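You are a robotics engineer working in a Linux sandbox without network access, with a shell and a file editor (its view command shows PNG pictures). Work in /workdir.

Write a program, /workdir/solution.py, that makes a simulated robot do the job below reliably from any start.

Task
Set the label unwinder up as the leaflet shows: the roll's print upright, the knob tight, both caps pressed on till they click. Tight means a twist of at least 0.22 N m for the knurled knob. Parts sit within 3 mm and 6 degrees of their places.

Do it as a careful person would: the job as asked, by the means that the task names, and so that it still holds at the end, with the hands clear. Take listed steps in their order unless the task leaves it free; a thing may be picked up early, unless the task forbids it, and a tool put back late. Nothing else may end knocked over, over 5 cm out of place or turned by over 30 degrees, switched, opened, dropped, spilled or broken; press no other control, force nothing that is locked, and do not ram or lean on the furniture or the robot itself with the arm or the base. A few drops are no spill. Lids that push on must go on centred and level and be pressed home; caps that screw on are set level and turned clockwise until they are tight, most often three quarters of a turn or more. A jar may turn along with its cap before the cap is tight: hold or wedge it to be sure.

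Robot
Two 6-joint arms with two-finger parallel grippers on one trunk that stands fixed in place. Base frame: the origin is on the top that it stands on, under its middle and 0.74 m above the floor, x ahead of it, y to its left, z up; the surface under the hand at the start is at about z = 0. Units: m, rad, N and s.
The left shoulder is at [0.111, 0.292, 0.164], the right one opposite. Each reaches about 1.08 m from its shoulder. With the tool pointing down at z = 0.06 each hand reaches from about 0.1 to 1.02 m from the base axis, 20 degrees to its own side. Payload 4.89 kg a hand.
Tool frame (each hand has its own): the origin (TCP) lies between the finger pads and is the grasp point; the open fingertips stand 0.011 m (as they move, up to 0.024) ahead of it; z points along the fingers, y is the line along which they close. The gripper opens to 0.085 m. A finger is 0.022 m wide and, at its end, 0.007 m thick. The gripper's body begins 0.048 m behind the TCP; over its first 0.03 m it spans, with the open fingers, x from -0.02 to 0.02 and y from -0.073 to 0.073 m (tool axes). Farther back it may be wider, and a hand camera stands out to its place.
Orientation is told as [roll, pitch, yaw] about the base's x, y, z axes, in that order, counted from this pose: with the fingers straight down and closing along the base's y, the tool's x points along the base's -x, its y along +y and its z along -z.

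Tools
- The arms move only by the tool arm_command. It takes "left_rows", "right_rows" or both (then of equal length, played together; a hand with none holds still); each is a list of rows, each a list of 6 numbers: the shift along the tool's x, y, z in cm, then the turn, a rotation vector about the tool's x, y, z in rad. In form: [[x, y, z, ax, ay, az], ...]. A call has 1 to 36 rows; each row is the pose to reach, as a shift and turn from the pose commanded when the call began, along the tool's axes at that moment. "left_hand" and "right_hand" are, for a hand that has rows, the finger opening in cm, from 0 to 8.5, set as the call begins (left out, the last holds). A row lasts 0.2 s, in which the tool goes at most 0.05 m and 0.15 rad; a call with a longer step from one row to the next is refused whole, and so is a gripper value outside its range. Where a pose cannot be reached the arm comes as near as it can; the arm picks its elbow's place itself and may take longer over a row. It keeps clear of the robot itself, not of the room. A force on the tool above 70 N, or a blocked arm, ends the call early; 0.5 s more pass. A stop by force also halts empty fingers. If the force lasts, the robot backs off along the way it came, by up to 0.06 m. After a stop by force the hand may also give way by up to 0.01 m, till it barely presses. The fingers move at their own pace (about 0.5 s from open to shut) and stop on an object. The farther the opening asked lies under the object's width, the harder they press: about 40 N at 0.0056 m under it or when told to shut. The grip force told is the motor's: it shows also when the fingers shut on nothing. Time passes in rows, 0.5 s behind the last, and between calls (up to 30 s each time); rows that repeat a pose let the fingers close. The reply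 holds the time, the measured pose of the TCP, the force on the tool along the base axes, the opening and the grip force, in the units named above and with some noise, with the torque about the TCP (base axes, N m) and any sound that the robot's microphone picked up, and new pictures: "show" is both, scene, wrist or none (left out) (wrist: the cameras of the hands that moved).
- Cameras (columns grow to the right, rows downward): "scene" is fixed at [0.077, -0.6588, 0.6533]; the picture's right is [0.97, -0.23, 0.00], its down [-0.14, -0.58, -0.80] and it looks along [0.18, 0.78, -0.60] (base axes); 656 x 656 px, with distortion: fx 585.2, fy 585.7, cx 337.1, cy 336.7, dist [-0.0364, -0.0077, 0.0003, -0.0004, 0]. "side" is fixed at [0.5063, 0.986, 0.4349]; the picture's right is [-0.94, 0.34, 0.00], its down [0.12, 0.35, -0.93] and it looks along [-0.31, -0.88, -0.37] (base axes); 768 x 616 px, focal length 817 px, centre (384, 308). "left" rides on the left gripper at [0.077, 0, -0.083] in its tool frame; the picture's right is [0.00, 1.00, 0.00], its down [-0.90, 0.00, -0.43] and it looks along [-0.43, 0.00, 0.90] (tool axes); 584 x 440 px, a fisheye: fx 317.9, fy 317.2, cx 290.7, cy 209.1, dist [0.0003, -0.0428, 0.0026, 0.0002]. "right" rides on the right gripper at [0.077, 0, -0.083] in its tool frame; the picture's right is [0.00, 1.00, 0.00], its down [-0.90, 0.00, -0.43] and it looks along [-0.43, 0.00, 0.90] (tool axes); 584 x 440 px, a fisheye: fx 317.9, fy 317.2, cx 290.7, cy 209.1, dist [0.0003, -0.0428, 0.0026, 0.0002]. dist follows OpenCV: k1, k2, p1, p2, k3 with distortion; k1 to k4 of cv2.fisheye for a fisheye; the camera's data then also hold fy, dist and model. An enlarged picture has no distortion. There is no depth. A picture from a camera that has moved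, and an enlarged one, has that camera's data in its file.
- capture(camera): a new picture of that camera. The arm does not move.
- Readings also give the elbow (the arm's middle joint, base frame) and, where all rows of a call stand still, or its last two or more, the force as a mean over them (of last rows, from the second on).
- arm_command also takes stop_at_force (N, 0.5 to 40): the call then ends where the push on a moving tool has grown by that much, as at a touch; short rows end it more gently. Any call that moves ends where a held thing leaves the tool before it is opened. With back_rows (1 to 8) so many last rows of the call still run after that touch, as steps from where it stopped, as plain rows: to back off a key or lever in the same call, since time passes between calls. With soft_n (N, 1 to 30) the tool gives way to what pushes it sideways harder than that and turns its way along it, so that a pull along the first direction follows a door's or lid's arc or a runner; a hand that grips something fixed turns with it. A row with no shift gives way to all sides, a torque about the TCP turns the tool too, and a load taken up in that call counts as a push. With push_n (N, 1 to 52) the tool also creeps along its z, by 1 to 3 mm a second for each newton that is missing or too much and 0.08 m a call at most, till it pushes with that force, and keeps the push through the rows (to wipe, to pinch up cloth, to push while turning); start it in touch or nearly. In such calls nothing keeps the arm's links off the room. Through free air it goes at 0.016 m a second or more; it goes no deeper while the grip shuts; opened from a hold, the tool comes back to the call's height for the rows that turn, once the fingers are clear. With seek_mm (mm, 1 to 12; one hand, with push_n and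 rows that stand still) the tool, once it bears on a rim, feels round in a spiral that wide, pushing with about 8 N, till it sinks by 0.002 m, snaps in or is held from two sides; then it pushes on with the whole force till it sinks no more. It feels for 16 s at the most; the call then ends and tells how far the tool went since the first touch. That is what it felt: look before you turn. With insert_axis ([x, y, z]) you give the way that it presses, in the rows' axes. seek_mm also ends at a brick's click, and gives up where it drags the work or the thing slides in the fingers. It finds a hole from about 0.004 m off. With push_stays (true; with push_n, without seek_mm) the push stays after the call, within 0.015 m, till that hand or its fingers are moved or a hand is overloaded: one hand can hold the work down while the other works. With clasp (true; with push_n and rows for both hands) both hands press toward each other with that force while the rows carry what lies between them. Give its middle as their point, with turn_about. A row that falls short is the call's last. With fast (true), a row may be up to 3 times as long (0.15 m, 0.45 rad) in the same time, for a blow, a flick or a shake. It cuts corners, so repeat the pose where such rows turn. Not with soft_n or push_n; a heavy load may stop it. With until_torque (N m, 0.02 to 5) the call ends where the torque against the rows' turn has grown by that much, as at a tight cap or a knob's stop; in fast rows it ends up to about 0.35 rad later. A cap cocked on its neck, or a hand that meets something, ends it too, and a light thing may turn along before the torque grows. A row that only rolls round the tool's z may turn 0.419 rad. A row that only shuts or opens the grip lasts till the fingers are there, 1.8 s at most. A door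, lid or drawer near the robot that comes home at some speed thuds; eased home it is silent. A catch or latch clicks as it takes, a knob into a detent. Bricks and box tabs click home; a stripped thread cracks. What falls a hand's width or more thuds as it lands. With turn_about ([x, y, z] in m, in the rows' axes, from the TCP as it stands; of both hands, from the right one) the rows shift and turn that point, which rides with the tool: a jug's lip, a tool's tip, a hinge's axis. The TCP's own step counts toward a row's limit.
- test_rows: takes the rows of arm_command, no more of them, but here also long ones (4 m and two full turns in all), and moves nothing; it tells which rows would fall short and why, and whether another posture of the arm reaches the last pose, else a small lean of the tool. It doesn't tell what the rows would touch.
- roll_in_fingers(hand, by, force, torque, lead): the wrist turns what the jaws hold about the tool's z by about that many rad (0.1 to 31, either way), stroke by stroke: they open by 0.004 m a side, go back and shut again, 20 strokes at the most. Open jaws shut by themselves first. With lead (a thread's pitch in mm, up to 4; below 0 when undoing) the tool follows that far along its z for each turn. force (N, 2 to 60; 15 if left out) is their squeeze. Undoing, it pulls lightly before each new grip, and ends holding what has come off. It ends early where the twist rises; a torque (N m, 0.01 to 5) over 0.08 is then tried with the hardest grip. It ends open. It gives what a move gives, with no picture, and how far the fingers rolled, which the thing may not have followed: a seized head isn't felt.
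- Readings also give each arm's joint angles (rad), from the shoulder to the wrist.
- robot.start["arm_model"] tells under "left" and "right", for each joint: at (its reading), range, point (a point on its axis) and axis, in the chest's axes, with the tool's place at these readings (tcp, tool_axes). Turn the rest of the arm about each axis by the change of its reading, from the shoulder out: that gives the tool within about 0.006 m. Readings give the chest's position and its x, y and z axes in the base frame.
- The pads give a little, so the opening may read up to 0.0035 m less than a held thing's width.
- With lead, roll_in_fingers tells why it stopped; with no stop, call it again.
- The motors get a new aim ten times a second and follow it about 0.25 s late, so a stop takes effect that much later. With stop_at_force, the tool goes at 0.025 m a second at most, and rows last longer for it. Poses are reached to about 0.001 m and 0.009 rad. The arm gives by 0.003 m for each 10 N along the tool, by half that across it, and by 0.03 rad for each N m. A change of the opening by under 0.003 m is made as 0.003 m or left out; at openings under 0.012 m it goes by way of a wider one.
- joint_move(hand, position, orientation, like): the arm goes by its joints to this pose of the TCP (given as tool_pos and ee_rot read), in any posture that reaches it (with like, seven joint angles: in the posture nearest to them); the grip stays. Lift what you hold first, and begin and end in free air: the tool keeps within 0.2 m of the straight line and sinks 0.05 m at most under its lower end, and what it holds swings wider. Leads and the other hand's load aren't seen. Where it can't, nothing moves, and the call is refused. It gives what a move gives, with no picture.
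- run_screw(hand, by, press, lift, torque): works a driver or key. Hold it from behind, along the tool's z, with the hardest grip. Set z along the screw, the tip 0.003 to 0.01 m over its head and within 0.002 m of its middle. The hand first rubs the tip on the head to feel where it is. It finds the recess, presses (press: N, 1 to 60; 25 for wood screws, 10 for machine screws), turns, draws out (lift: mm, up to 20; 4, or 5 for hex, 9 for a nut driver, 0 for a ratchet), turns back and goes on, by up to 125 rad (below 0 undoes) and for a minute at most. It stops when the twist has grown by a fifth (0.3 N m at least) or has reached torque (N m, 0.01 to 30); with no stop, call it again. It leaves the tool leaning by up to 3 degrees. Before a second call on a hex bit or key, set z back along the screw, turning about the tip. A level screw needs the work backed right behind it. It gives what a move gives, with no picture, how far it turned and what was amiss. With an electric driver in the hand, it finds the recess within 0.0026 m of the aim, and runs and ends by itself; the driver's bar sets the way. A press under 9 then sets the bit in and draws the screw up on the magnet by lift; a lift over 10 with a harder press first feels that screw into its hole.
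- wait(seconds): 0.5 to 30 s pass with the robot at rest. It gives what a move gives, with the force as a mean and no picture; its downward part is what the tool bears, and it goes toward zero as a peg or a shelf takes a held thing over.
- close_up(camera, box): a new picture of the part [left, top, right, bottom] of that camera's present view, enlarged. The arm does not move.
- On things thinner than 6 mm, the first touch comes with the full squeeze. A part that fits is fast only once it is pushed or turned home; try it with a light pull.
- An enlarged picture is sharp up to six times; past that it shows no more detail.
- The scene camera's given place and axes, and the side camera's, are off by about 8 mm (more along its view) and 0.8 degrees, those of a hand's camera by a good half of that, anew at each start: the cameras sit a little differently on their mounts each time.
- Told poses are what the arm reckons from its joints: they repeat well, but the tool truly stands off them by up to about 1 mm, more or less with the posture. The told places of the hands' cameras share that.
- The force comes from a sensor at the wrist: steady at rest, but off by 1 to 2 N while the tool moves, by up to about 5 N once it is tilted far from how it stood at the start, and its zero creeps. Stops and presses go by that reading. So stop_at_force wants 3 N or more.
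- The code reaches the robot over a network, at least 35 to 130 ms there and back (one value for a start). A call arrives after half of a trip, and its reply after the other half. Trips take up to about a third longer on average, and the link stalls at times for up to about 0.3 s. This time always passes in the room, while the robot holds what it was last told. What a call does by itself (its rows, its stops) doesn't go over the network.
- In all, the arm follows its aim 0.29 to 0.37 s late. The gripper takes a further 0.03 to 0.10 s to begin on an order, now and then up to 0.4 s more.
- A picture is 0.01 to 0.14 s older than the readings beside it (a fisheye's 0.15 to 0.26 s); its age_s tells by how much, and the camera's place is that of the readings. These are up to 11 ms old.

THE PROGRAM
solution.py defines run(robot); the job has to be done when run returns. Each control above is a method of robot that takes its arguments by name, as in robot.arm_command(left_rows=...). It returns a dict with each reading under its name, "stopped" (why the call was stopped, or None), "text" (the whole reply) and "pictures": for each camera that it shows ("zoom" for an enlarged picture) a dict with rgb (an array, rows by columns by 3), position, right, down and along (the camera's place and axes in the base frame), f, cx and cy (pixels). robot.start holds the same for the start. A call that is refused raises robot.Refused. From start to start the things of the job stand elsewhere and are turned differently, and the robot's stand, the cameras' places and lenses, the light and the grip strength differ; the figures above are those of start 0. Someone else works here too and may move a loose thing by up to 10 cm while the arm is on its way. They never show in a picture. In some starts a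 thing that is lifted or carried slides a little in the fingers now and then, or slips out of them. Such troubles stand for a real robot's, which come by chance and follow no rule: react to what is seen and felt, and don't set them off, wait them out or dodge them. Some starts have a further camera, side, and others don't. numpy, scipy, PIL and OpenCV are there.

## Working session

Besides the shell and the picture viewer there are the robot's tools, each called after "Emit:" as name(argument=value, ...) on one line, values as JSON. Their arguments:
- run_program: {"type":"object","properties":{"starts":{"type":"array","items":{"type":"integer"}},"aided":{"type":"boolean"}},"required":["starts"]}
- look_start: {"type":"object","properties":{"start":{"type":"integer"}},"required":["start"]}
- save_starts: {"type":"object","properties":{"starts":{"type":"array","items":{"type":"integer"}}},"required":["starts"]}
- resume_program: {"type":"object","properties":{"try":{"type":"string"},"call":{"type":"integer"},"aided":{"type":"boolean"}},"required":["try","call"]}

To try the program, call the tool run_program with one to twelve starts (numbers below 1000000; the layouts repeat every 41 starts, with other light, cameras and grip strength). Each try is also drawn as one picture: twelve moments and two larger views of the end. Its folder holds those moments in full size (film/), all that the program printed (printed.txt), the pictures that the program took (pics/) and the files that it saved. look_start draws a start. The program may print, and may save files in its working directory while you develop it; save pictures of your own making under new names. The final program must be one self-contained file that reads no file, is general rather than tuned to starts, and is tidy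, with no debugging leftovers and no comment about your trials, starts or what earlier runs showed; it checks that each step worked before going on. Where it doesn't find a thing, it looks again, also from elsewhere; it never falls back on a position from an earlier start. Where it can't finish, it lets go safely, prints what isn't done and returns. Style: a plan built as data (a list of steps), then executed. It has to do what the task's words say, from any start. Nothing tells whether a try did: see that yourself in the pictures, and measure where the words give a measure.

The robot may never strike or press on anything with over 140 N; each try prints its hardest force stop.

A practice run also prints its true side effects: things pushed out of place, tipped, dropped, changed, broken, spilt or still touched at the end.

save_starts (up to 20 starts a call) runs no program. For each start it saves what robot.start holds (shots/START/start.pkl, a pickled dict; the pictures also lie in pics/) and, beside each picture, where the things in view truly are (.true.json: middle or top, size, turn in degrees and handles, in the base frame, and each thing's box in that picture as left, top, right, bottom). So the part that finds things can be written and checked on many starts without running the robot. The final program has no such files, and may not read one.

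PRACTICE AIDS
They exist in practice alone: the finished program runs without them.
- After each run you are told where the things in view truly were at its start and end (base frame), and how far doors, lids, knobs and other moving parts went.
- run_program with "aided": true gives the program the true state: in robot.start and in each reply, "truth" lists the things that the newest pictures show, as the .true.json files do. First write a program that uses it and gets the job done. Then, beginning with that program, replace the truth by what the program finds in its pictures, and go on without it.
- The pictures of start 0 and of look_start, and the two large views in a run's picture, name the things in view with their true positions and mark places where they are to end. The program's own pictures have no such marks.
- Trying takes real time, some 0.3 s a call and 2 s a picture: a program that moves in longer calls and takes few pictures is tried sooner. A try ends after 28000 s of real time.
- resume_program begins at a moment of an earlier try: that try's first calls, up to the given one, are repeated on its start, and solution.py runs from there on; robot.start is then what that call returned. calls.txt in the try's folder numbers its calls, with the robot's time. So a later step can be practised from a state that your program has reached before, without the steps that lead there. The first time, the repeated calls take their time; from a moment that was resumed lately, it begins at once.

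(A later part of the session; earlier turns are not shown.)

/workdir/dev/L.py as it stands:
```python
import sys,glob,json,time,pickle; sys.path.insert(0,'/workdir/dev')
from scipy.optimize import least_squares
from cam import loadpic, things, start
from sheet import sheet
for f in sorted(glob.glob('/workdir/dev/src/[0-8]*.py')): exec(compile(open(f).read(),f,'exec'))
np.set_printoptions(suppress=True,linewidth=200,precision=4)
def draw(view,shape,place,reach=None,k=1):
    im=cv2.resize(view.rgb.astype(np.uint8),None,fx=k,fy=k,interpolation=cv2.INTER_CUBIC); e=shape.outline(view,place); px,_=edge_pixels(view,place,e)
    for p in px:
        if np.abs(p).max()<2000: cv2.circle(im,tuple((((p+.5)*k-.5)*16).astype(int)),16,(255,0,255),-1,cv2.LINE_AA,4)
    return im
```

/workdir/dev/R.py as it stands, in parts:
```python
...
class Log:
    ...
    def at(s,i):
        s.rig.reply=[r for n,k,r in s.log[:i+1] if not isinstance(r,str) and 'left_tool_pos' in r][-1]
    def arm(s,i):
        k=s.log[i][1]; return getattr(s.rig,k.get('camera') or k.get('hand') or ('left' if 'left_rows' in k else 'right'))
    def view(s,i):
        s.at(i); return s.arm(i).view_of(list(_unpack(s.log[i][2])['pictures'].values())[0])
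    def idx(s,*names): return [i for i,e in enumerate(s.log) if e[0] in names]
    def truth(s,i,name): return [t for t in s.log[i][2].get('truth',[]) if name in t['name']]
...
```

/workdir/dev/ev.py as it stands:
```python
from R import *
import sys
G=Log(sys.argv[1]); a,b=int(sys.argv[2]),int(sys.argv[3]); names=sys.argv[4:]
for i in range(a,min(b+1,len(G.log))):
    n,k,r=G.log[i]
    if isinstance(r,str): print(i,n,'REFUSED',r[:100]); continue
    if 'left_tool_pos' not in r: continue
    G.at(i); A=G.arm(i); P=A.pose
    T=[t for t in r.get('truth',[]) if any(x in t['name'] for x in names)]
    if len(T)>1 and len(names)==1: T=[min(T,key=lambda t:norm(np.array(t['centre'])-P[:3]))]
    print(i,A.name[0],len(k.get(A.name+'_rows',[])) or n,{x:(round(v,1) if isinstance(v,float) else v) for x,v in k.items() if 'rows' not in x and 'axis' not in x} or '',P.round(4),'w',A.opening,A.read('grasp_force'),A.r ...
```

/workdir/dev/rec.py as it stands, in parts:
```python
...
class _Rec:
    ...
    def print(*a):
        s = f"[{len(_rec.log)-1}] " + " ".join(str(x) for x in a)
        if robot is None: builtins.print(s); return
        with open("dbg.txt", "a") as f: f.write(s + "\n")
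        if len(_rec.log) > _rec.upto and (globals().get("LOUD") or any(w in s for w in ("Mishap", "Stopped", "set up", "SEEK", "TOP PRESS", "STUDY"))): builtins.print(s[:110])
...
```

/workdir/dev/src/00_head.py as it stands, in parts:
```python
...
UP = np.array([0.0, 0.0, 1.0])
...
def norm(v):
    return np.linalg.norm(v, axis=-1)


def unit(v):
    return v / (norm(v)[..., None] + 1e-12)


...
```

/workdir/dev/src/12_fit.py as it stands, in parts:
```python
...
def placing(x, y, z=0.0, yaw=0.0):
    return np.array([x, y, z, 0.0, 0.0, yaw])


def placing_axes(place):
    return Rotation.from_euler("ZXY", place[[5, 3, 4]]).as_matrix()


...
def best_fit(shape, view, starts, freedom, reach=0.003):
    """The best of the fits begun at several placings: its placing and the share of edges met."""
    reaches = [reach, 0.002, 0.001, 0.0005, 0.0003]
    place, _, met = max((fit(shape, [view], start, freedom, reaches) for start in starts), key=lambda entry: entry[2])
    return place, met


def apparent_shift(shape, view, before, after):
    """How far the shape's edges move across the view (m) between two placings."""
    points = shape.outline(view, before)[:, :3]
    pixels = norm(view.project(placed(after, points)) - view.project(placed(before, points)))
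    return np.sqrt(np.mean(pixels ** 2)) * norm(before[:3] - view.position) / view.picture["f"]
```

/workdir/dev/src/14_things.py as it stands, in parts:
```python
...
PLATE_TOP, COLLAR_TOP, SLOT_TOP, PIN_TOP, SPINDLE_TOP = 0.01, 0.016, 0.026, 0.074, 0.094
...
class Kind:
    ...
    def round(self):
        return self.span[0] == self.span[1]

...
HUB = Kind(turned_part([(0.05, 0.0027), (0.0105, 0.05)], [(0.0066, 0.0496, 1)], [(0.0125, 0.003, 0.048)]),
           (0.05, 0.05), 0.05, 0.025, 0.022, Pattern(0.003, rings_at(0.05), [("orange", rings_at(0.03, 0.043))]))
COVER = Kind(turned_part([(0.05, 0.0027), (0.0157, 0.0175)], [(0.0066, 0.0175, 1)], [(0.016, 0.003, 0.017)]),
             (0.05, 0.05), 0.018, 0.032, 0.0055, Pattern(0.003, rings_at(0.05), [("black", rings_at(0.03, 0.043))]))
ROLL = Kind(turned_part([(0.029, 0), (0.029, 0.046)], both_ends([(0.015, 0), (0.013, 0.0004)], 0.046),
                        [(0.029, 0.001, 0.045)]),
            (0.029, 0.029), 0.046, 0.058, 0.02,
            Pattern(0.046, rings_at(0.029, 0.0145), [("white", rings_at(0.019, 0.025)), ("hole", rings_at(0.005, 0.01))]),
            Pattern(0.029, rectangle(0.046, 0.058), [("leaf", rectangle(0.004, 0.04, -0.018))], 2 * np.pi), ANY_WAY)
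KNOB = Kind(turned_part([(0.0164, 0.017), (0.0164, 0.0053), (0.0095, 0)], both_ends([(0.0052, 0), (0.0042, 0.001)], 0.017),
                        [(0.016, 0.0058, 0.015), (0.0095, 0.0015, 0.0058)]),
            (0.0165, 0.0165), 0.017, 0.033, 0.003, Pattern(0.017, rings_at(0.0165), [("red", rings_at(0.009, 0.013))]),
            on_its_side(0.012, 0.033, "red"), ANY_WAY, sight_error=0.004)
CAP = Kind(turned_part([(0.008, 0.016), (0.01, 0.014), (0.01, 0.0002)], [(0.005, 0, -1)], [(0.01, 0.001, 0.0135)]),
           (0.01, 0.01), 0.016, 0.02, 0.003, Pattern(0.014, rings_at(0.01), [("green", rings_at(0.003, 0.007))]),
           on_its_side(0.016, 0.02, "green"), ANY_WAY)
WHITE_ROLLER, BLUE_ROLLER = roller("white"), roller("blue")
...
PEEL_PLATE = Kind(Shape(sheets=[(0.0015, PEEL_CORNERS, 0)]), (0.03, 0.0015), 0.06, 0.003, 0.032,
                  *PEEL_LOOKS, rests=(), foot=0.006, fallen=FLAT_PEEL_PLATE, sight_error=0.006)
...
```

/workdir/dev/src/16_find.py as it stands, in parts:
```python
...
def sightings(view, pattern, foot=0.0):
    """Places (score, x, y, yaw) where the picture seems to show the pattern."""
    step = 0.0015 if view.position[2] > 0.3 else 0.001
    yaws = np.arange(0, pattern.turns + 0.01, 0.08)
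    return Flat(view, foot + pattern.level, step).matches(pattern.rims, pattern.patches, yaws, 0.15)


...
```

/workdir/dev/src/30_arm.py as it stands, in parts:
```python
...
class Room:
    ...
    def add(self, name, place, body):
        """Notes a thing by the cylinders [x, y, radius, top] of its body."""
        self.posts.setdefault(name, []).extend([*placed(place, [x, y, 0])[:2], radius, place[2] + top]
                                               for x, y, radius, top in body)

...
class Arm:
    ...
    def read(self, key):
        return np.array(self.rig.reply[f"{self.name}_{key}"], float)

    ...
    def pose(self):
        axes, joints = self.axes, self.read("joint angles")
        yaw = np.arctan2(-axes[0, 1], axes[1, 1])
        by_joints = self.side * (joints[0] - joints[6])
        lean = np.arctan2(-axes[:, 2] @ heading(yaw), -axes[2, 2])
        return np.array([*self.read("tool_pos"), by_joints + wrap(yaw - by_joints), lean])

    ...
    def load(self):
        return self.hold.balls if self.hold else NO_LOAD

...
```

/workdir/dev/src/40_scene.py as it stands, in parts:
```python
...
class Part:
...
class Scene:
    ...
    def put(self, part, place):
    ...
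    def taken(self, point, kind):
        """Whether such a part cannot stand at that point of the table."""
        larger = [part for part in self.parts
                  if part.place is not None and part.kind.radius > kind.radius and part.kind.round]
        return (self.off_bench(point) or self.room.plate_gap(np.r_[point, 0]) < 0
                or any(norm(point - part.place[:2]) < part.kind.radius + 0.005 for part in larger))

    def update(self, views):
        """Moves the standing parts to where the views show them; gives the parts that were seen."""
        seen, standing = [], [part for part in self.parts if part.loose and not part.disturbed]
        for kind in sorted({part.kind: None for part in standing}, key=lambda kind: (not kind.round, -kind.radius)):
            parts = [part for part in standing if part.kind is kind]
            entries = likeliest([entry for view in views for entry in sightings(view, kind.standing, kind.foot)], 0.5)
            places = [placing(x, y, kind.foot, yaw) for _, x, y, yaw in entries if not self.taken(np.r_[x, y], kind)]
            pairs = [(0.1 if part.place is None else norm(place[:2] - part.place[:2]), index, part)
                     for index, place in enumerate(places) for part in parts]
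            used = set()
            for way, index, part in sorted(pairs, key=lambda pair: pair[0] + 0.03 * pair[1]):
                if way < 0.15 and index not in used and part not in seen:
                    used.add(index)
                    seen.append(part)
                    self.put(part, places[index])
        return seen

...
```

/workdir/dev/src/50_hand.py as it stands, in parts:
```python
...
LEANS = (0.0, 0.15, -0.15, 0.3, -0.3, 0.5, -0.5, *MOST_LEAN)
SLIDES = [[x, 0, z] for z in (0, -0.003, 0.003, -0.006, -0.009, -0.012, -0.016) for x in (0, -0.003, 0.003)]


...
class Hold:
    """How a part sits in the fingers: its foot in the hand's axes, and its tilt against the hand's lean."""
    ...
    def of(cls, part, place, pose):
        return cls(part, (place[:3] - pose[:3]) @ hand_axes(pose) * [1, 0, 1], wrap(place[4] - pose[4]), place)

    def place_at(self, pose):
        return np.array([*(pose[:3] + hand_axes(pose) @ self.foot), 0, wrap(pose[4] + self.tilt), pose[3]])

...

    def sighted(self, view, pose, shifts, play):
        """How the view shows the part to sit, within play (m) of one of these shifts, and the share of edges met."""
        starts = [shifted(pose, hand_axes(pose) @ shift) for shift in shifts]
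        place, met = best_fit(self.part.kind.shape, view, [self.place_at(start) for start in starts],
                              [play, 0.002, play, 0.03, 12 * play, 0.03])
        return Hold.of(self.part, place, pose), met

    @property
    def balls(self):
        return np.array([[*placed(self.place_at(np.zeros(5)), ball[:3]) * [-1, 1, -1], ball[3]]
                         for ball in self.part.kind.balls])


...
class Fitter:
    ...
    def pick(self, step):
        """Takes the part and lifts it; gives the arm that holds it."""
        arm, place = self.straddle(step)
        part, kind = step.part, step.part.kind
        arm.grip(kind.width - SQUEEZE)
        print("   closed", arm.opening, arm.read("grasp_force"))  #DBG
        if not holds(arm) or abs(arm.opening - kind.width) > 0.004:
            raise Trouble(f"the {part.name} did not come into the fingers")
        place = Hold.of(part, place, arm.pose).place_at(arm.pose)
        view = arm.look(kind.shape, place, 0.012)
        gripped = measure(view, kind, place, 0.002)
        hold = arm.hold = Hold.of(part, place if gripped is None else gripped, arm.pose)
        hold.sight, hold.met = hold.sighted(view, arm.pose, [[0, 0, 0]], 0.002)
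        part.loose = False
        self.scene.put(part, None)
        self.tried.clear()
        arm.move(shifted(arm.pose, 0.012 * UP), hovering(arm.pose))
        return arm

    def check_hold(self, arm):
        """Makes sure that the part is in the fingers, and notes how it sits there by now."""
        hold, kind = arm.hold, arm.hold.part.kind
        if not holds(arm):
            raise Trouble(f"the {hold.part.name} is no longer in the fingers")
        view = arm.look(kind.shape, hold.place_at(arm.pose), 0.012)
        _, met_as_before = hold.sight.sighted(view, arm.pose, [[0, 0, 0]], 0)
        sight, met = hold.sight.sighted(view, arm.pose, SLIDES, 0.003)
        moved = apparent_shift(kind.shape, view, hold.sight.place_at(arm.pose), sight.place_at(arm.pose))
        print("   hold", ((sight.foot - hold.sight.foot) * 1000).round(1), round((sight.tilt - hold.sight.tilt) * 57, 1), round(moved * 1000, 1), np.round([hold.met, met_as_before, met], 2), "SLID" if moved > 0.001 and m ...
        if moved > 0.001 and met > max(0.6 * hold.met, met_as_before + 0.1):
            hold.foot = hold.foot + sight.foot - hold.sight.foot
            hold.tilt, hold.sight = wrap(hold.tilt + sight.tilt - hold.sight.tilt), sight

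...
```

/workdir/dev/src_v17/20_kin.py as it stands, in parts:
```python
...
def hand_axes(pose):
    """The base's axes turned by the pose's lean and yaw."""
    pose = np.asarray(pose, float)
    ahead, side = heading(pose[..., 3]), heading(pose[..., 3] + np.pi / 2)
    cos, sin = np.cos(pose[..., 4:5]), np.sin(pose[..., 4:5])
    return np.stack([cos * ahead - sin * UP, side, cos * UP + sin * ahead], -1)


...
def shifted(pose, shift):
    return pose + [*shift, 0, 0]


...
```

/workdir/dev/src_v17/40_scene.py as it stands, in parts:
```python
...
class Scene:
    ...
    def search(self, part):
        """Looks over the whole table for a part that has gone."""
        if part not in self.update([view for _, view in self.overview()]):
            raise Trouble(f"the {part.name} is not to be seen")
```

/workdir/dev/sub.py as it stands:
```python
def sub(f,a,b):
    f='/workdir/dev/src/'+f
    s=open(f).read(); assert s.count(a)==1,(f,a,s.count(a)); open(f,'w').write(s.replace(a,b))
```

View /workdir/dev/peel.png

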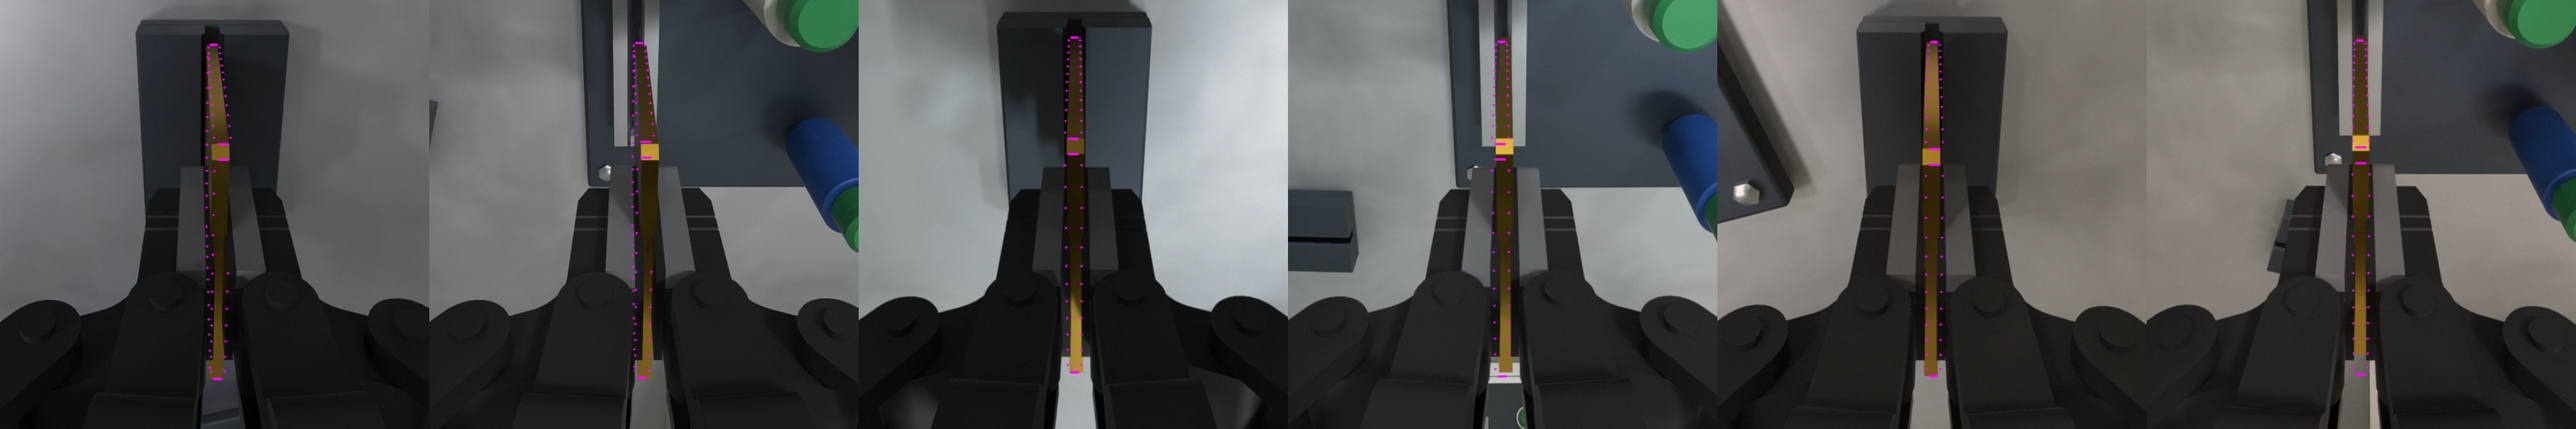

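```bash
cd /workdir/dev; nproc; cat > holds.py <<'E'
from R import *
import re,sys,os,multiprocessing as mp
KIND={'hub':HUB,'label':ROLL,'cover':COVER,'knob':KNOB,'white roller':WHITE_ROLLER,'blue roller':BLUE_ROLLER,'peel':PEEL_PLATE}
def kind_of(n): return (CAP,'cap') if 'cap' in n else next((k,{'label':'label'}.get(s,s.split()[-1])) for s,k in KIND.items() if n.startswith(s))
def events(d):
    G=Log(os.path.basename(d)); L=open(d+'/dbg.txt').read().splitlines(); h=None
    for k,l in enumerate(L):
        i=int(re.match(r'\[(\d+)',l).group(1)) if l[0]=='[' else 0
        m=re.match(r"\[\d+\] ([a-z' ]+?) (left|right) \[.*?\] \[(.*?)\]",l)
        if m: name=m.group(1); A=getattr(G.rig,m.group(2)); tilt=np.array(m.group(3).split(),float)[1]; kind,key=kind_of(name); h=None
        def rel(i):
            j=i
            while isinstance(G.log[j][2],str) or 'left_tool_pos' not in G.log[j][2]: j-=1
            G.at(i); T=G.truth(j,key)
            if not T: return np.full(3,np.nan)
            t=min(T,key=lambda t:norm(np.array(t['centre'])-A.pose[:3])); return (np.array(t['centre'])-A.pose[:3])@hand_axes(A.pose)
        if 'measure' in l and ' closed ' in L[k-1] and abs(tilt)<.05:
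            x,y,yaw=np.array(re.search(r'measure \[(.*?)\]',l).group(1).split(),float); v0=G.view(i); p0=A.pose; base=rel(i)
            z=(p0[:3]+hand_axes(p0)@base)[2]-kind.height/2
            h=Hold.of(Part(name,kind),placing(x,y,kind.foot if z<.008 else PLATE_TOP,yaw),p0)
        if ' hold ' in l and h is not None:
            v=G.view(i); yield os.path.basename(d),i,key,h,v0,p0,v,A.pose,rel(i)-base
def evaluate(f,pats):
    ds=[d for d in sorted(sum((glob.glob(f'/workdir/runs/{p}*') for p in pats),[])) if os.path.exists(d+'/dbg.txt')]
    global _job
    def _job(d): return [(e[0],e[1],e[2],e[-1]*1000,f(*e[3:-1])) for e in events(d)]
    _job.__qualname__='_job'
    with mp.Pool(os.cpu_count()) as P: return sum(P.map(_job,ds),[])
E
cat > holds1.py <<'E'
from holds import *
def sighted(h,view,pose,shifts,freedom,reach=0.003):
    starts=[h.place_at(shifted(pose,hand_axes(pose)@np.array(s))) for s in shifts]
    place,met=best_fit(h.part.kind.shape,view,starts,freedom,reach); return Hold.of(h.part,place,pose),met
def f(h,v0,p0,v,p):
    s,m0=h.sighted(v0,p0,[[0,0,0]],0.002); out={'m0':m0}
    def rec(k,r): out[k]=(*((r[0].foot-s.foot)[[0,2]]*1000),(r[0].tilt-s.tilt)*57,r[1],apparent_shift(h.part.kind.shape,v,s.place_at(p),r[0].place_at(p))*1000)
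    rec('same',s.sighted(v,p,[[0,0,0]],0)); rec('old',s.sighted(v,p,SLIDES,0.003))
    Z=[(-z*UP)@hand_axes(p) for z in np.arange(0,0.0201,0.002)]
    rec('near',sighted(s,v,p,[[0,0,0]],[.002,.002,.001,.03,0.003,.03],0.002))
    rec('z',sighted(s,v,p,Z,[.001,.001,.003,.03,0,.03],0.002))
    return out
R=evaluate(f,['021','024','025','026','028']); pickle.dump(R,open('holds1.pkl','wb')); print(len(R))
E
time OMP_NUM_THREADS=1 OPENBLAS_NUM_THREADS=1 python3 holds1.py
```

```text
2
351
real	0m52.889s
user	1m35.691s
sys	0m0.584s
```

```bash
cd /workdir/dev; cat > holds2.py <<'E'
import pickle,numpy as np,sys
np.set_printoptions(suppress=True,linewidth=200,precision=2)
R=pickle.load(open('holds1.pkl','rb'))
for key in ['hub','label','cover','knob','roller','cap','peel']:
    E=[r for r in R if r[2]==key and np.isfinite(r[3]).all()]
    T=np.array([r[3][[0,2]] for r in E]); out=f'{key:7s}{len(E):4d}'
    for k in ['old','near','z']:
        V=np.array([r[4][k] for r in E]); S=np.array([r[4]['same'] for r in E]); m0=np.array([r[4]['m0'] for r in E])
        acc=(V[:,4]>1)&(V[:,3]>np.maximum(.6*m0,S[:,3]+.1)); est=V[:,:3]*acc[:,None]; err=est[:,:2]-T
        out+=f' | {k} acc {acc.sum():2d} xmax {np.abs(err[:,0]).max():.1f} zmax {np.abs(err[:,1]).max():.1f} n>2: {(np.abs(err)>2).any(1).sum()}'
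    print(out)
for r in R:
    o=r[4]
    if abs(r[3][2])>2 or (abs(o['z'][1]-r[3][2])>1.6) or abs(o['z'][0])>1.6: print(r[0][4:],r[1],r[2],r[3][[0,2]].round(1),'m0 %.2f same %.2f'%(o['m0'],o['same'][3]),'near',np.round(o['near'],1)[:2],'%.2f'%o['near'][3],'z',np.round(o['z'],1)[:2],'%.2f'%o['z'][3],'old',np.round(o['old'],1)[:3],'%.2f'%o['old'][3])
E
python3 holds2.py
```

```text
hub      37 | old acc  7 xmax 1.2 zmax 0.8 n>2: 0 | near acc  3 xmax 1.2 zmax 7.1 n>2: 4 | z acc  6 xmax 1.3 zmax 0.9 n>2: 0
label    37 | old acc  3 xmax 1.1 zmax 0.9 n>2: 0 | near acc  0 xmax 1.1 zmax 7.0 n>2: 3 | z acc  3 xmax 1.4 zmax 1.6 n>2: 0
cover    37 | old acc  2 xmax 2.1 zmax 1.1 n>2: 1 | near acc  1 xmax 2.6 zmax 0.7 n>2: 1 | z acc  1 xmax 2.7 zmax 0.7 n>2: 1
knob     40 | old acc  2 xmax 1.8 zmax 1.4 n>2: 0 | near acc  2 xmax 0.9 zmax 0.7 n>2: 0 | z acc  2 xmax 0.9 zmax 0.7 n>2: 0
roller   78 | old acc  8 xmax 2.0 zmax 1.2 n>2: 1 | near acc  7 xmax 2.0 zmax 13.2 n>2: 2 | z acc  7 xmax 2.0 zmax 1.2 n>2: 1
cap      74 | old acc  2 xmax 1.1 zmax 1.1 n>2: 0 | near acc  1 xmax 8.4 zmax 6.2 n>2: 1 | z acc  2 xmax 1.1 zmax 1.1 n>2: 0
peel     48 | old acc 17 xmax 6.5 zmax 6.6 n>2: 12 | near acc  8 xmax 2.3 zmax 4.4 n>2: 2 | z acc 10 xmax 2.3 zmax 2.1 n>2: 2
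start8 112 label [-0.2 -7. ] m0 0.63 same 0.07 near [-0.2 -0.6] 0.15 z [-0.4 -7.2] 0.68 old [-0.3 -7.2 -0. ] 0.69
start8 397 cap [-8.4 -6.2] m0 0.94 same 0.06 near [-1.6  0.3] 0.16 z [-8.2 -6.9] 0.96 old [-8.1 -6.7 -0.9] 0.98
start26 123 hub [-0.1 -6.4] m0 0.85 same 0.15 near [-1.4 -0.1] 0.15 z [-0.3 -6.1] 0.79 old [-0.5 -6.2  0.3] 0.81
start27 339 peel [-0. -0.] m0 0.72 same 0.18 near [-1.7  1.9] 0.75 z [-2.1  2.1] 0.66 old [-2.2  1.4  2.8] 0.68
start88 105 label [-0. -3.] m0 0.63 same 0.19 near [-1.5  1. ] 0.33 z [-0.2 -2.6] 0.66 old [-0.  -2.7 -0.1] 0.70
start89 104 label [-0.4 -4.7] m0 0.66 same 0.16 near [-2.2 -0.6] 0.30 z [ 1.  -6.3] 0.54 old [-0.8 -5.6  1.4] 0.65
start98 252 peel [-0.5 -4.4] m0 0.74 same 0.23 near [0.4 0.5] 0.34 z [ 0.7 -5.4] 0.51 old [ 0.2 -5.1  0.4] 0.68
start106 86 hub [-0.4 -3.6] m0 0.80 same 0.14 near [-0.8  1.2] 0.18 z [-0.3 -3.3] 0.78 old [-0.3 -3.3 -0. ] 0.78
start106 248 roller [ -0.  -13.2] m0 0.76 same 0.15 near [-0.9  0.7] 0.19 z [ -0.2 -13.7] 0.76 old [ -0.2 -13.4  -0.3] 0.78
start106 290 cap [0.3 2.3] m0 0.94 same 0.51 near [0.8 1.6] 0.99 z [0.7 1.7] 0.99 old [ 0.8  1.6 -0.1] 0.99
start112 156 hub [ 0.9 -5.6] m0 0.84 same 0.14 near [-1.4 -0.4] 0.20 z [ 0.2 -6.5] 0.76 old [ 0.1 -6.4  0.2] 0.78
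start119 90 hub [ 0.3 -7.1] m0 0.74 same 0.14 near [-1.4 -0.3] 0.13 z [-0.3 -6.4] 0.81 old [-0.3 -6.4  0. ] 0.81
```

```bash
cd /workdir/dev; cat > holds1.py <<'E'
from holds import *
def sighted(h,view,pose,slides,tilt,reach,play=.001):
    starts=[h.place_at(shifted(pose,-s*UP)) for s in slides]
    place,met=best_fit(h.part.kind.shape,view,starts,[play,play,.003,.03,tilt,.03],reach); return Hold.of(h.part,place,pose),met
def f(h,v0,p0,v,p):
    out={}; Z=np.arange(0,0.0201,0.002); rd=h.part.kind.round
    for k,(tilt,reach,play) in {'a':(0,.002,.001),'b':(.03*rd,.003,.002),'c':(.03*rd,.002,.001),'d':(.01,.002,.001)}.items():
        s,m0=sighted(h,v0,p0,[0],tilt,reach,play); r=sighted(s,v,p,Z,tilt,reach,play)
        out[k]=(*((r[0].foot-s.foot)[[0,2]]*1000),(r[0].tilt-s.tilt)*57,r[1],apparent_shift(h.part.kind.shape,v,s.place_at(p),r[0].place_at(p))*1000,m0)
    return out
R=evaluate(f,['021','024','025','026','028']); pickle.dump(R,open('holds3.pkl','wb')); print(len(R))
E
OMP_NUM_THREADS=1 OPENBLAS_NUM_THREADS=1 python3 holds1.py; cat > holds2.py <<'E'
import pickle,numpy as np,sys
R=pickle.load(open('holds3.pkl','rb'))
for least in (1,0):
  for key in ['hub','label','cover','knob','roller','cap','peel']:
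    E=[r for r in R if r[2]==key and np.isfinite(r[3]).all()]
    T=np.array([r[3][[0,2]] for r in E]); out=f'{key:7s}{len(E):4d}'
    for k in 'abcd':
        V=np.array([r[4][k] for r in E])
        acc=(V[:,4]>least)&(V[:,3]>.6*V[:,5]); est=V[:,:3]*acc[:,None]; err=est[:,:2]-T
        out+=f' | {k} {acc.sum():2d} x {np.abs(err[:,0]).max():.1f} z {np.abs(err[:,1]).max():.1f} t {np.abs(est[:,2]).max():.1f} rms {np.sqrt((err**2).mean()):.2f}'
    print(out)
  print()
E
python3 holds2.py
```

```text
351
hub      37 | a  8 x 2.0 z 0.9 t 0.0 rms 0.51 | b  7 x 1.2 z 0.8 t 0.4 rms 0.43 | c  7 x 1.2 z 0.8 t 0.4 rms 0.43 | d  7 x 1.2 z 0.8 t 0.4 rms 0.43
label    37 | a  3 x 1.5 z 1.8 t 0.0 rms 0.52 | b  3 x 1.1 z 0.9 t 1.4 rms 0.46 | c  3 x 1.1 z 0.9 t 1.4 rms 0.46 | d  3 x 1.1 z 0.9 t 1.3 rms 0.45
cover    37 | a  1 x 2.6 z 0.7 t 0.0 rms 0.55 | b  2 x 2.6 z 0.7 t 5.0 rms 0.54 | c  2 x 2.6 z 1.4 t 3.5 rms 0.56 | d  1 x 2.6 z 0.7 t 0.3 rms 0.54
knob     40 | a  2 x 0.9 z 0.7 t 0.0 rms 0.39 | b  2 x 1.2 z 0.9 t 0.5 rms 0.43 | c  2 x 0.9 z 0.7 t 0.1 rms 0.39 | d  2 x 0.9 z 0.7 t 0.1 rms 0.39
roller   78 | a 10 x 2.0 z 1.2 t 0.0 rms 0.46 | b  9 x 2.0 z 1.2 t 0.3 rms 0.46 | c  9 x 2.0 z 1.2 t 0.3 rms 0.46 | d  9 x 2.0 z 1.2 t 0.3 rms 0.46
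cap      74 | a  3 x 1.1 z 1.1 t 0.0 rms 0.46 | b  4 x 1.1 z 1.1 t 0.9 rms 0.46 | c  4 x 1.1 z 1.1 t 0.9 rms 0.47 | d  3 x 1.1 z 1.1 t 0.9 rms 0.46
peel     48 | a 10 x 5.3 z 1.8 t 0.0 rms 0.82 | b 11 x 5.3 z 2.3 t 0.0 rms 0.98 | c 10 x 5.3 z 1.8 t 0.0 rms 0.82 | d 13 x 4.2 z 6.6 t 1.6 rms 1.23

hub      37 | a 37 x 2.0 z 1.1 t 0.0 rms 0.60 | b 37 x 1.4 z 0.8 t 0.4 rms 0.50 | c 37 x 1.4 z 0.8 t 0.4 rms 0.50 | d 37 x 1.4 z 0.8 t 0.4 rms 0.50
label    37 | a 37 x 1.5 z 1.8 t 0.0 rms 0.56 | b 37 x 1.3 z 1.2 t 1.4 rms 0.47 | c 37 x 1.3 z 0.9 t 1.4 rms 0.47 | d 37 x 1.3 z 0.9 t 1.3 rms 0.46
cover    37 | a 36 x 2.6 z 0.7 t 0.0 rms 0.54 | b 37 x 2.6 z 0.8 t 5.0 rms 0.52 | c 37 x 2.6 z 1.4 t 3.5 rms 0.54 | d 36 x 2.6 z 0.8 t 0.4 rms 0.52
knob     40 | a 40 x 1.0 z 1.3 t 0.0 rms 0.48 | b 40 x 1.4 z 1.7 t 1.8 rms 0.69 | c 40 x 1.4 z 1.6 t 1.8 rms 0.63 | d 40 x 1.4 z 1.4 t 0.8 rms 0.58
roller   78 | a 78 x 2.0 z 1.4 t 0.0 rms 0.54 | b 78 x 2.0 z 1.0 t 0.6 rms 0.53 | c 78 x 2.0 z 1.0 t 0.6 rms 0.53 | d 78 x 2.0 z 1.0 t 0.5 rms 0.53
cap      74 | a 74 x 1.6 z 1.0 t 0.0 rms 0.54 | b 74 x 1.8 z 1.5 t 2.6 rms 0.58 | c 74 x 1.5 z 1.0 t 2.6 rms 0.55 | d 74 x 1.5 z 1.0 t 2.5 rms 0.55
peel     48 | a 48 x 5.3 z 1.8 t 0.0 rms 0.85 | b 47 x 5.3 z 2.3 t 0.0 rms 1.01 | c 48 x 5.3 z 1.8 t 0.0 rms 0.85 | d 48 x 4.2 z 6.6 t 1.6 rms 1.27
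```

```bash
cd /workdir/dev; python3 - <<'E'
import pickle,numpy as np
np.set_printoptions(suppress=True,linewidth=200,precision=2)
R=pickle.load(open('holds3.pkl','rb')); O={(r[0],r[1]):r[4] for r in pickle.load(open('holds1.pkl','rb'))}
for r in R:
    c=np.array(r[4]['c']); e=c[:2]-r[3][[0,2]]
    if np.abs(e).max()>1.6 or abs(c[2])>2: print(r[0][4:],r[1],r[2],r[3][[0,2]].round(1),'c',c,'same %.2f'%O[r[0],r[1]]['same'][3],'near',np.array(O[r[0],r[1]]['near']))
E
```

```text
start8 174 cover [-0.9 -0.1] c [-0.5   1.29  3.52  0.36  1.49  0.54] same 0.11 near [ 1.43 -0.22 -0.01  0.28  1.26]
start11 218 roller [ 0.5 -0.1] c [-1.52 -0.53  0.15  0.82  2.    0.86] same 0.58 near [-1.52 -0.52  0.14  0.82  2.  ]
start15 200 cover [1.1 0. ] c [-1.48  0.03 -0.3   0.66  1.47  0.55] same 0.35 near [-1.52  0.08 -0.2   0.66  1.45]
start27 282 roller [ 0.6 -0.1] c [-1.06  0.1   0.19  0.89  0.87  0.88] same 0.71 near [-1.06  0.12  0.17  0.89  0.87]
start83 143 knob [-0.1 -0.3] c [-1.46  1.35  1.76  0.73  0.18  0.72] same 0.63 near [0.02 0.04 0.07 0.73 0.07]
start99 274 peel [-1.3  0.6] c [ 1.02 -0.1   0.    0.77  1.13  0.84] same 0.37 near [ 0.99 -0.1   0.06  0.87  1.16]
start107 189 roller [-1.6 -0.1] c [ 0.43  0.49 -0.07  0.87  0.87  0.85] same 0.63 near [ 0.44  0.48 -0.07  0.87  0.87]
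start112 283 cap [0.1 0.2] c [ 0.26 -0.26 -2.63  0.96  0.57  0.94] same 0.48 near [-1.55  1.22 -0.31  0.71  0.65]
start114 265 peel [0.8 0.2] c [-4.47  2.06  0.    0.59  3.92  0.59] same 0.25 near [-0.91  1.15  0.24  0.51  0.47]
start118 284 peel [-0.1  0.5] c [-0.28  2.13  0.    0.59  1.54  0.75] same 0.31 near [ 0.23  1.77 -0.2   0.76  1.58]
```

```bash
cd /workdir/dev; python3 - <<'E'
from sub import sub
sub('50_hand.py','''SLIDES = [[x, 0, z] for z in (0, -0.003, 0.003, -0.006, -0.009, -0.012, -0.016) for x in (0, -0.003, 0.003)]
''','''SLIDES = np.arange(0.002, 0.021, 0.002)     # how far a part may have slid down in the fingers
''')
s=open('src/50_hand.py').read()
a=s.index('    def sighted('); b=s.index('    @property\n    def balls')
s=s[:a]+'''    def sighted(self, view, pose, slides=(0.0,)):
        """How the view shows the part to sit, after about one of these slides, and the share of edges met."""
        kind = self.part.kind
        starts = [self.place_at(shifted(pose, -slide * UP)) for slide in slides]
        tilt = 0 if kind is PEEL_PLATE else 0.01        # seen edge-on, a tilt does not show
        place, met = best_fit(kind.shape, view, starts, [0.001, 0.001, 0.003, 0.03, tilt, 0.03], 0.002)
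        return Hold.of(self.part, place, pose), met

'''+s[b:]
a=s.index('        _, met_as_before = '); b=s.index('            hold.foot = hold.foot + sight.foot')
s=s[:a]+'''        sight, met = hold.sight.sighted(view, arm.pose)
        slid, met_if_slid = hold.sight.sighted(view, arm.pose, SLIDES)
        if met_if_slid > met + 0.1:
            sight, met = slid, met_if_slid
        moved = apparent_shift(kind.shape, view, hold.sight.place_at(arm.pose), sight.place_at(arm.pose))
        print("   hold", ((sight.foot - hold.sight.foot) * 1000).round(1), round((sight.tilt - hold.sight.tilt) * 57, 1), round(moved * 1000, 1), np.round([hold.met, met], 2), "SLID" if moved > 0.001 and met > 0.6 * hold.met else "")  #DBG
        if moved > 0.001 and met > 0.6 * hold.met:
'''+s[b:]
s=s.replace('hold.sighted(view, arm.pose, [[0, 0, 0]], 0.002)','hold.sighted(view, arm.pose)')
open('src/50_hand.py','w').write(s)
E
cat > holds1.py <<'E'
from holds import *
def f(h,v0,p0,v,p):
    s,m0=h.sighted(v0,p0); r=s.sighted(v,p); r2=s.sighted(v,p,SLIDES)
    if r2[1]>r[1]+.1: r=r2
    return (*((r[0].foot-s.foot)[[0,2]]*1000),(r[0].tilt-s.tilt)*57,r[1],apparent_shift(h.part.kind.shape,v,s.place_at(p),r[0].place_at(p))*1000,m0)
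R=evaluate(f,['021','024','025','026','028'])
for key in ['hub','label','cover','knob','roller','cap','peel']:
    E=[r for r in R if r[2]==key and np.isfinite(r[3]).all()]; T=np.array([r[3][[0,2]] for r in E]); V=np.array([r[4] for r in E])
    acc=(V[:,4]>1)&(V[:,3]>.6*V[:,5]); est=V[:,:3]*acc[:,None]; err=est[:,:2]-T
    print(key,len(E),f'{acc.sum():2d} x {np.abs(err[:,0]).max():.1f} z {np.abs(err[:,1]).max():.1f} t {np.abs(est[:,2]).max():.1f} rms {np.sqrt((err**2).mean()):.2f}','low met',(V[:,3]<=.6*V[:,5]).sum())
E
OMP_NUM_THREADS=1 OPENBLAS_NUM_THREADS=1 python3 holds1.py
```

```text
hub 37  7 x 1.2 z 0.8 t 0.4 rms 0.43 low met 0
label 37  3 x 1.1 z 0.9 t 1.3 rms 0.45 low met 0
cover 37  1 x 2.6 z 0.7 t 0.3 rms 0.55 low met 1
knob 40  2 x 0.9 z 0.7 t 0.2 rms 0.39 low met 0
roller 78  9 x 2.0 z 1.2 t 0.3 rms 0.46 low met 0
cap 74  3 x 1.1 z 1.1 t 0.9 rms 0.46 low met 0
peel 48  8 x 3.5 z 11.9 t 0.0 rms 1.42 low met 1
```

```bash
cd /workdir/dev; cat > peel3.py <<'E'
from R import *
import re,sys
for run in sys.argv[1:]:
    G=Log(run); L=open(G.dir+'/dbg.txt').read().splitlines(); n0=int(re.match(r'\[(\d+)',L[0]).group(1))
    print(run,[ (t['centre'],t.get('turn')) for i in range(n0) if not isinstance(G.log[i][2],str) for t in G.truth(i,'peel')][:1])
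    for i in G.idx('capture'):
        v=G.view(i); A=G.arm(i); e=[x for x in sightings(v,PEEL_PLATE.standing,PEEL_PLATE.foot) if x[0]>.3]
        if e: print(' ',i,'survey' if i<=n0 else '',v.position.round(2),np.round(e[:2],3).tolist())
E
python3 peel3.py 028_start106 028_start114
```

```text
028_start106 [([0.392, -0.221, 0.036], None)]
  7 survey [ 0.25 -0.2   0.47] [[0.859, 0.39, -0.223, 1.12]]
  10 survey [ 0.36 -0.18  0.49] [[0.769, 0.392, -0.219, 1.04], [0.442, 0.425, 0.267, 2.64]]
  13 survey [0.36 0.05 0.49] [[0.915, 0.392, -0.218, 1.12], [0.477, 0.435, 0.34, 1.28]]
  16 survey [0.25 0.05 0.47] [[0.807, 0.392, -0.218, 1.12], [0.537, 0.375, -0.188, 1.04]]
  19 survey [0.25 0.29 0.47] [[0.381, 0.422, 0.349, 2.16], [0.329, 0.411, 0.325, 2.64]]
  22 survey [0.23 0.16 0.47] [[0.392, 0.423, 0.354, 0.8], [0.378, 0.461, 0.336, 1.36]]
  30 survey [0.25 0.2  0.47] [[0.807, 0.39, -0.22, 1.12], [0.667, 0.368, -0.215, 1.84]]
  33 survey [0.28 0.47 0.47] [[0.356, 0.441, 0.392, 2.8], [0.355, 0.435, 0.419, 3.04]]
  36 survey [0.38 0.45 0.5 ] [[0.635, 0.144, 0.516, 2.88], [0.609, 0.161, 0.512, 2.88]]
  39 survey [0.36 0.7  0.5 ] [[0.508, 0.132, 0.638, 0.24], [0.47, 0.455, 0.42, 2.72]]
  42 survey [0.25 0.72 0.47] [[0.612, 0.423, 0.379, 2.96], [0.601, 0.462, 0.402, 1.28]]
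  76  [0.39 0.32 0.21] [[0.335, 0.428, 0.35, 2.08]]
  95  [0.21 0.18 0.2 ] [[0.463, 0.277, 0.095, 2.24]]
  141  [0.11 0.05 0.35] [[0.614, 0.234, 0.071, 1.44], [0.586, 0.237, 0.053, 2.08]]
  144  [0.11 0.07 0.35] [[0.32, -0.075, 0.313, 2.16]]
  148  [0.12 0.05 0.35] [[0.593, 0.234, 0.063, 1.76]]
  151  [ 0.08 -0.01  0.23] [[0.477, 0.218, 0.044, 2.08], [0.424, 0.219, 0.065, 0.88]]
  185  [0.15 0.01 0.35] [[0.626, 0.24, 0.048, 2.16], [0.541, 0.38, -0.176, 2.48]]
  192  [0.15 0.   0.35] [[0.648, 0.246, 0.038, 2.4]]
  195  [0.14 0.01 0.23] [[0.651, 0.233, 0.067, 1.36], [0.409, 0.246, 0.036, 2.56]]
  280  [ 0.21 -0.25  0.19] [[0.353, 0.336, -0.234, 1.04]]
  304  [ 0.2  -0.24  0.2 ] [[0.39, 0.339, -0.224, 1.04]]
  323  [ 0.32 -0.13  0.23] [[0.404, 0.373, -0.206, 1.28]]
  326  [ 0.37 -0.18  0.36] [[0.765, 0.39, -0.224, 1.04]]
  329  [ 0.38 -0.18  0.36] [[0.721, 0.392, -0.22, 1.04], [0.634, 0.287, 0.014, 2.72]]
  333  [ 0.38 -0.17  0.36] [[0.854, 0.391, -0.222, 1.04], [0.719, 0.284, 0.015, 2.72]]
  336  [ 0.39 -0.22  0.24] [[0.819, 0.391, -0.222, 1.04]]
028_start114 [([0.399, -0.193, 0.036], None)]
  7 survey [ 0.25 -0.2   0.48] [[0.856, 0.399, -0.194, 1.2], [0.754, 0.179, 0.11, 1.84]]
  10 survey [ 0.36 -0.18  0.5 ] [[0.9, 0.399, -0.194, 1.2], [0.681, 0.188, 0.121, 2.08]]
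  13 survey [0.36 0.05 0.5 ] [[0.792, 0.399, -0.191, 1.2], [0.717, 0.204, 0.139, 2.72]]
  16 survey [0.25 0.05 0.48] [[0.857, 0.399, -0.191, 1.2], [0.494, 0.381, -0.164, 1.2]]
  19 survey [0.25 0.28 0.48] [[0.62, 0.399, -0.136, 1.92], [0.468, 0.381, -0.143, 1.36]]
  22 survey [0.23 0.15 0.49] [[0.503, 0.186, 0.149, 2.72], [0.469, -0.051, 0.435, 2.32]]
  30 survey [0.25 0.2  0.47] [[0.786, 0.398, -0.19, 1.2], [0.556, 0.378, -0.187, 1.84]]
  33 survey [0.28 0.47 0.47] [[0.848, 0.186, 0.205, 1.12], [0.404, 0.203, 0.174, 0.24]]
  36 survey [0.38 0.45 0.49] [[0.568, 0.191, 0.205, 1.04], [0.433, 0.212, 0.188, 0.64]]
  39 survey [0.36 0.7  0.49] [[0.59, 0.215, 0.25, 2.16]]
  75  [0.14 0.1  0.22] [[0.479, 0.13, 0.155, 1.76], [0.356, 0.148, 0.157, 1.68]]
  79  [0.09 0.11 0.22] [[0.39, 0.088, 0.169, 1.68]]
  83  [0.05 0.13 0.22] [[0.316, 0.079, 0.17, 2.64]]
  172  [ 0.42 -0.21  0.21] [[0.878, 0.398, -0.194, 1.2]]
  191  [ 0.39 -0.03  0.21] [[0.555, 0.394, -0.154, 1.28]]
  229  [ 0.23 -0.23  0.19] [[0.408, 0.35, -0.202, 1.12]]
  248  [ 0.42 -0.08  0.23] [[0.799, 0.399, -0.19, 1.2]]
  252  [ 0.43 -0.12  0.23] [[0.947, 0.399, -0.192, 1.2]]
```

```bash
cd /workdir/dev; cat > peel4.py <<'E'
from holds import *
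def job(d):
    G=Log(os.path.basename(d)); L=open(d+'/dbg.txt').read().splitlines(); n0=int(re.match(r'\[(\d+)',L[0]).group(1))
    end=min([int(re.match(r'\[(\d+)',l).group(1)) for k,l in enumerate(L) if ' closed 0.00' in l]+[9999]); out=[]; t=None
    for i in range(min(end,len(G.log))):
        if not isinstance(G.log[i][2],str) and G.truth(i,'peel'): t=np.array(G.truth(i,'peel')[0]['centre'][:2])
        if G.log[i][0]!='capture' or t is None: continue
        v=G.view(i)
        if norm(v.position[:2]-t)>.6: continue
        e=[(x[0],norm(np.array(x[1:3])-t)) for x in sightings(v,PEEL_PLATE.standing,PEEL_PLATE.foot)]
        out.append((os.path.basename(d),i,i<=n0,norm(v.position[:2]-t),max([s for s,w in e if w<.012]+[0]),max([s for s,w in e if .012<=w<.09]+[0])))
    return out
ds=[d for d in sorted(sum((glob.glob(f'/workdir/runs/{p}*') for p in ['021','024','025','026','028']),[]))]
with mp.Pool(2) as P: R=sum(P.map(job,ds),[])
print('survey best',np.sort([max(r[4] for r in R if r[0]==d and r[2]) for d in {r[0] for r in R}]).round(2)[:10])
print('near true',np.sort([r[4] for r in R if not r[2] and r[3]<.09]).round(2)[:14])
print('ghost alone',np.sort([r[5] for r in R if not r[2] and r[4]<.5])[::-1].round(2)[:24])
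E
OMP_NUM_THREADS=1 OPENBLAS_NUM_THREADS=1 python3 peel4.py; cat >> holds1.py <<'E'
for r in R:
    if r[2]=='peel' and np.abs(np.array(r[4][:2])-r[3][[0,2]]).max()>1.8: print(r[0],r[1],r[3].round(1),np.round(r[4],2))
E
OMP_NUM_THREADS=1 OPENBLAS_NUM_THREADS=1 python3 holds1.py | tail -n +8
```

```text
survey best [0.83 0.84 0.84 0.85 0.86 0.86 0.86 0.86 0.86 0.86]
near true [0.   0.   0.   0.   0.   0.   0.   0.23 0.49 0.63 0.72 0.76 0.78 0.82]
ghost alone [0.93 0.9  0.75 0.66 0.64 0.56 0.55 0.54 0.54 0.49 0.48 0.47 0.44 0.43 0.43 0.41 0.4  0.39 0.36 0.36 0.35 0.35 0.34 0.34]
024_start27 339 [-0.  -1.6 -0. ] [-2.08  2.06  0.    0.66  1.15  0.55]
025_start98 252 [-0.5 -0.1 -4.4] [-3.99  7.45  0.    0.45  3.51  0.74]
025_start99 274 [-1.3  0.8  0.6] [ 1.02 -0.1   0.    0.77  1.13  0.84]
```

```bash
cd /workdir/dev; python3 - <<'E'
from sub import sub
sub('40_scene.py','''            places = [placing(x, y, kind.foot, yaw) for _, x, y, yaw in entries if not self.taken(np.r_[x, y], kind)]
            pairs = [(0.1 if part.place is None else norm(place[:2] - part.place[:2]), index, part)
                     for index, place in enumerate(places) for part in parts]
            used = set()
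            for way, index, part in sorted(pairs, key=lambda pair: pair[0] + 0.03 * pair[1]):
                if way < 0.15 and index not in used and part not in seen:
                    used.add(index)
                    seen.append(part)
                    self.put(part, places[index])
''','''            entries = [entry for entry in entries if not self.taken(np.array(entry[1:3]), kind)]
            pairs = [(0 if part.place is None else norm(entry[1:3] - part.place[:2]), rank, part)
                     for rank, entry in enumerate(entries) for part in parts]
            used = set()
            for way, rank, part in sorted(pairs, key=lambda pair: pair[0] + 0.03 * pair[1] + 0.1 * (pair[2].place is None)):
                score, x, y, yaw = entries[rank]
                furthest = 0.15 if score > 0.7 else 0.012       # only a clear sighting moves a part
                if way < furthest and rank not in used and part not in seen:
                    used.add(rank)
                    seen.append(part)
                    self.put(part, placing(x, y, kind.foot, yaw))
''')
sub('50_hand.py','[0.001, 0.001, 0.003, 0.03, tilt, 0.03]','[0.001, 0.001, 0.001, 0.03, tilt, 0.03]')
sub('50_hand.py','tilt = 0 if kind is PEEL_PLATE else 0.01        # seen edge-on, a tilt does not show','tilt = 0.002 if kind is PEEL_PLATE else 0.01        # seen edge-on, a tilt hardly shows')
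E
OMP_NUM_THREADS=1 OPENBLAS_NUM_THREADS=1 python3 holds1.py
```

```text
hub 37  7 x 1.2 z 0.8 t 0.4 rms 0.43 low met 0
label 37  3 x 1.1 z 0.9 t 1.4 rms 0.46 low met 0
cover 37  1 x 2.6 z 0.7 t 0.3 rms 0.55 low met 1
knob 40  2 x 0.9 z 0.7 t 0.1 rms 0.39 low met 0
roller 78  9 x 2.0 z 1.2 t 0.3 rms 0.46 low met 0
cap 74  2 x 8.4 z 6.2 t 0.3 rms 0.98 low met 1
peel 48  9 x 2.2 z 1.8 t 0.3 rms 0.63 low met 0
024_start27 339 [-0.  -1.6 -0. ] [-1.69  1.83 -0.19  0.75  1.03  0.68]
025_start99 274 [-1.3  0.8  0.6] [ 0.99 -0.09  0.05  0.88  1.15  0.84]
```

```bash
cd /workdir/dev; python3 - <<'E'
from sub import sub
s=open('src/50_hand.py').read()
a=s.index('    def sighted('); b=s.index('    @property\n    def balls')
s=s[:a]+'''    def sighted(self, view, pose, slides=(np.zeros(3),)):
        """How the view shows the part to sit, after about one of these slides, and the share of edges met."""
        kind = self.part.kind
        starts = [self.place_at(shifted(pose, slide)) for slide in slides]
        tilt = 0.002 if kind is PEEL_PLATE else 0.01        # seen edge-on, a tilt hardly shows
        place, met = best_fit(kind.shape, view, starts, [0.001, 0.001, 0.001, 0.03, tilt, 0.03], 0.002)
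        return Hold.of(self.part, place, pose), met

    def slides(self, pose):
        """How the part may have slid since it was taken: along the way that was down then, or that is down now."""
        down_then = -UP @ placing_axes(self.origin) @ placing_axes(self.place_at(pose)).T
        downs = [-UP, down_then, unit(down_then - UP)] if down_then[2] > -0.98 else [-UP]
        return [way * down for down in downs for way in np.arange(0.002, 0.021, 0.002)]

'''+s[b:]
s=s.replace('SLIDES = np.arange(0.002, 0.021, 0.002)     # how far a part may have slid down in the fingers\n','')
s=s.replace('hold.sight.sighted(view, arm.pose, SLIDES)','hold.sight.sighted(view, arm.pose, hold.slides(arm.pose))')
open('src/50_hand.py','w').write(s)
E
sed -i 's/s.sighted(v,p,SLIDES)/s.sighted(v,p,h.slides(p))/' holds1.py; OMP_NUM_THREADS=1 OPENBLAS_NUM_THREADS=1 python3 holds1.py; python3 ev.py 021_start8 388 399 cap | cut -c1-200
```

```text
hub 37  7 x 1.2 z 0.8 t 0.4 rms 0.43 low met 0
label 37  3 x 1.1 z 0.9 t 1.4 rms 0.46 low met 0
cover 37  1 x 2.6 z 0.7 t 0.3 rms 0.55 low met 1
knob 40  2 x 0.9 z 0.7 t 0.1 rms 0.39 low met 0
roller 78  9 x 2.0 z 1.2 t 0.3 rms 0.46 low met 0
cap 74  2 x 8.4 z 6.2 t 0.3 rms 0.98 low met 1
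peel 48  9 x 2.2 z 1.8 t 0.3 rms 0.63 low met 0
024_start27 339 [-0.  -1.6 -0. ] [-1.69  1.83 -0.19  0.75  1.03  0.68]
025_start99 274 [-1.3  0.8  0.6] [ 0.99 -0.09  0.05  0.88  1.15  0.84]
388 l 4  [ 0.4436  0.301   0.1117 -0.262  -0.002 ] w 0.0396 0.0 [-1.2  0.4 -0.4]   ([0.444, 0.301, 0.008], 0)
389 l 18 {'stop_at_force': 5} [ 0.4444  0.3017  0.0268 -0.262  -0.002 ] w 0.0396 0.0 [-1.2 -0.4 -0.1]   ([0.444, 0.301, 0.008], 0)
391 l 2 {'left_hand': 1.7} [ 0.4445  0.3018  0.0268 -0.26   -0.    ] w 0.0204 18.7 [-1.5 -0.5  0.1]   ([0.444, 0.302, 0.009], 3)
393 l 7  [ 0.4439  0.3017  0.1118 -0.26    0.002 ] w 0.0196 17.5 [-1.3 -0.3 -0.6]   ([0.435, 0.304, 0.087], 1)
395 l 8  [ 0.3743  0.4261  0.1201 -0.525  -0.005 ] w 0.0196 17.2 [-1.1 -0.3 -0.9]   ([0.367, 0.431, 0.096], 1)
396 l 2 {'left_hand': 1.2} [ 0.3743  0.4261  0.1201 -0.525  -0.007 ] w 0.0196 31.9 [-1.2 -0.3 -0.6]   ([0.367, 0.431, 0.096], 1)
398 l 4  [ 0.3817  0.4211  0.1154 -0.5251  0.019 ] w 0.0196 31.8 [-1.4  0.  -0.6]   ([0.374, 0.426, 0.091], 0)
399 l 5 {'stop_at_force': 14} [ 0.3831  0.4203  0.0993 -0.5269  0.016 ] w 0.0196 32.5 [ 0.  -4.1  7.2]  snap ([0.375, 0.425, 0.075], 0)
```

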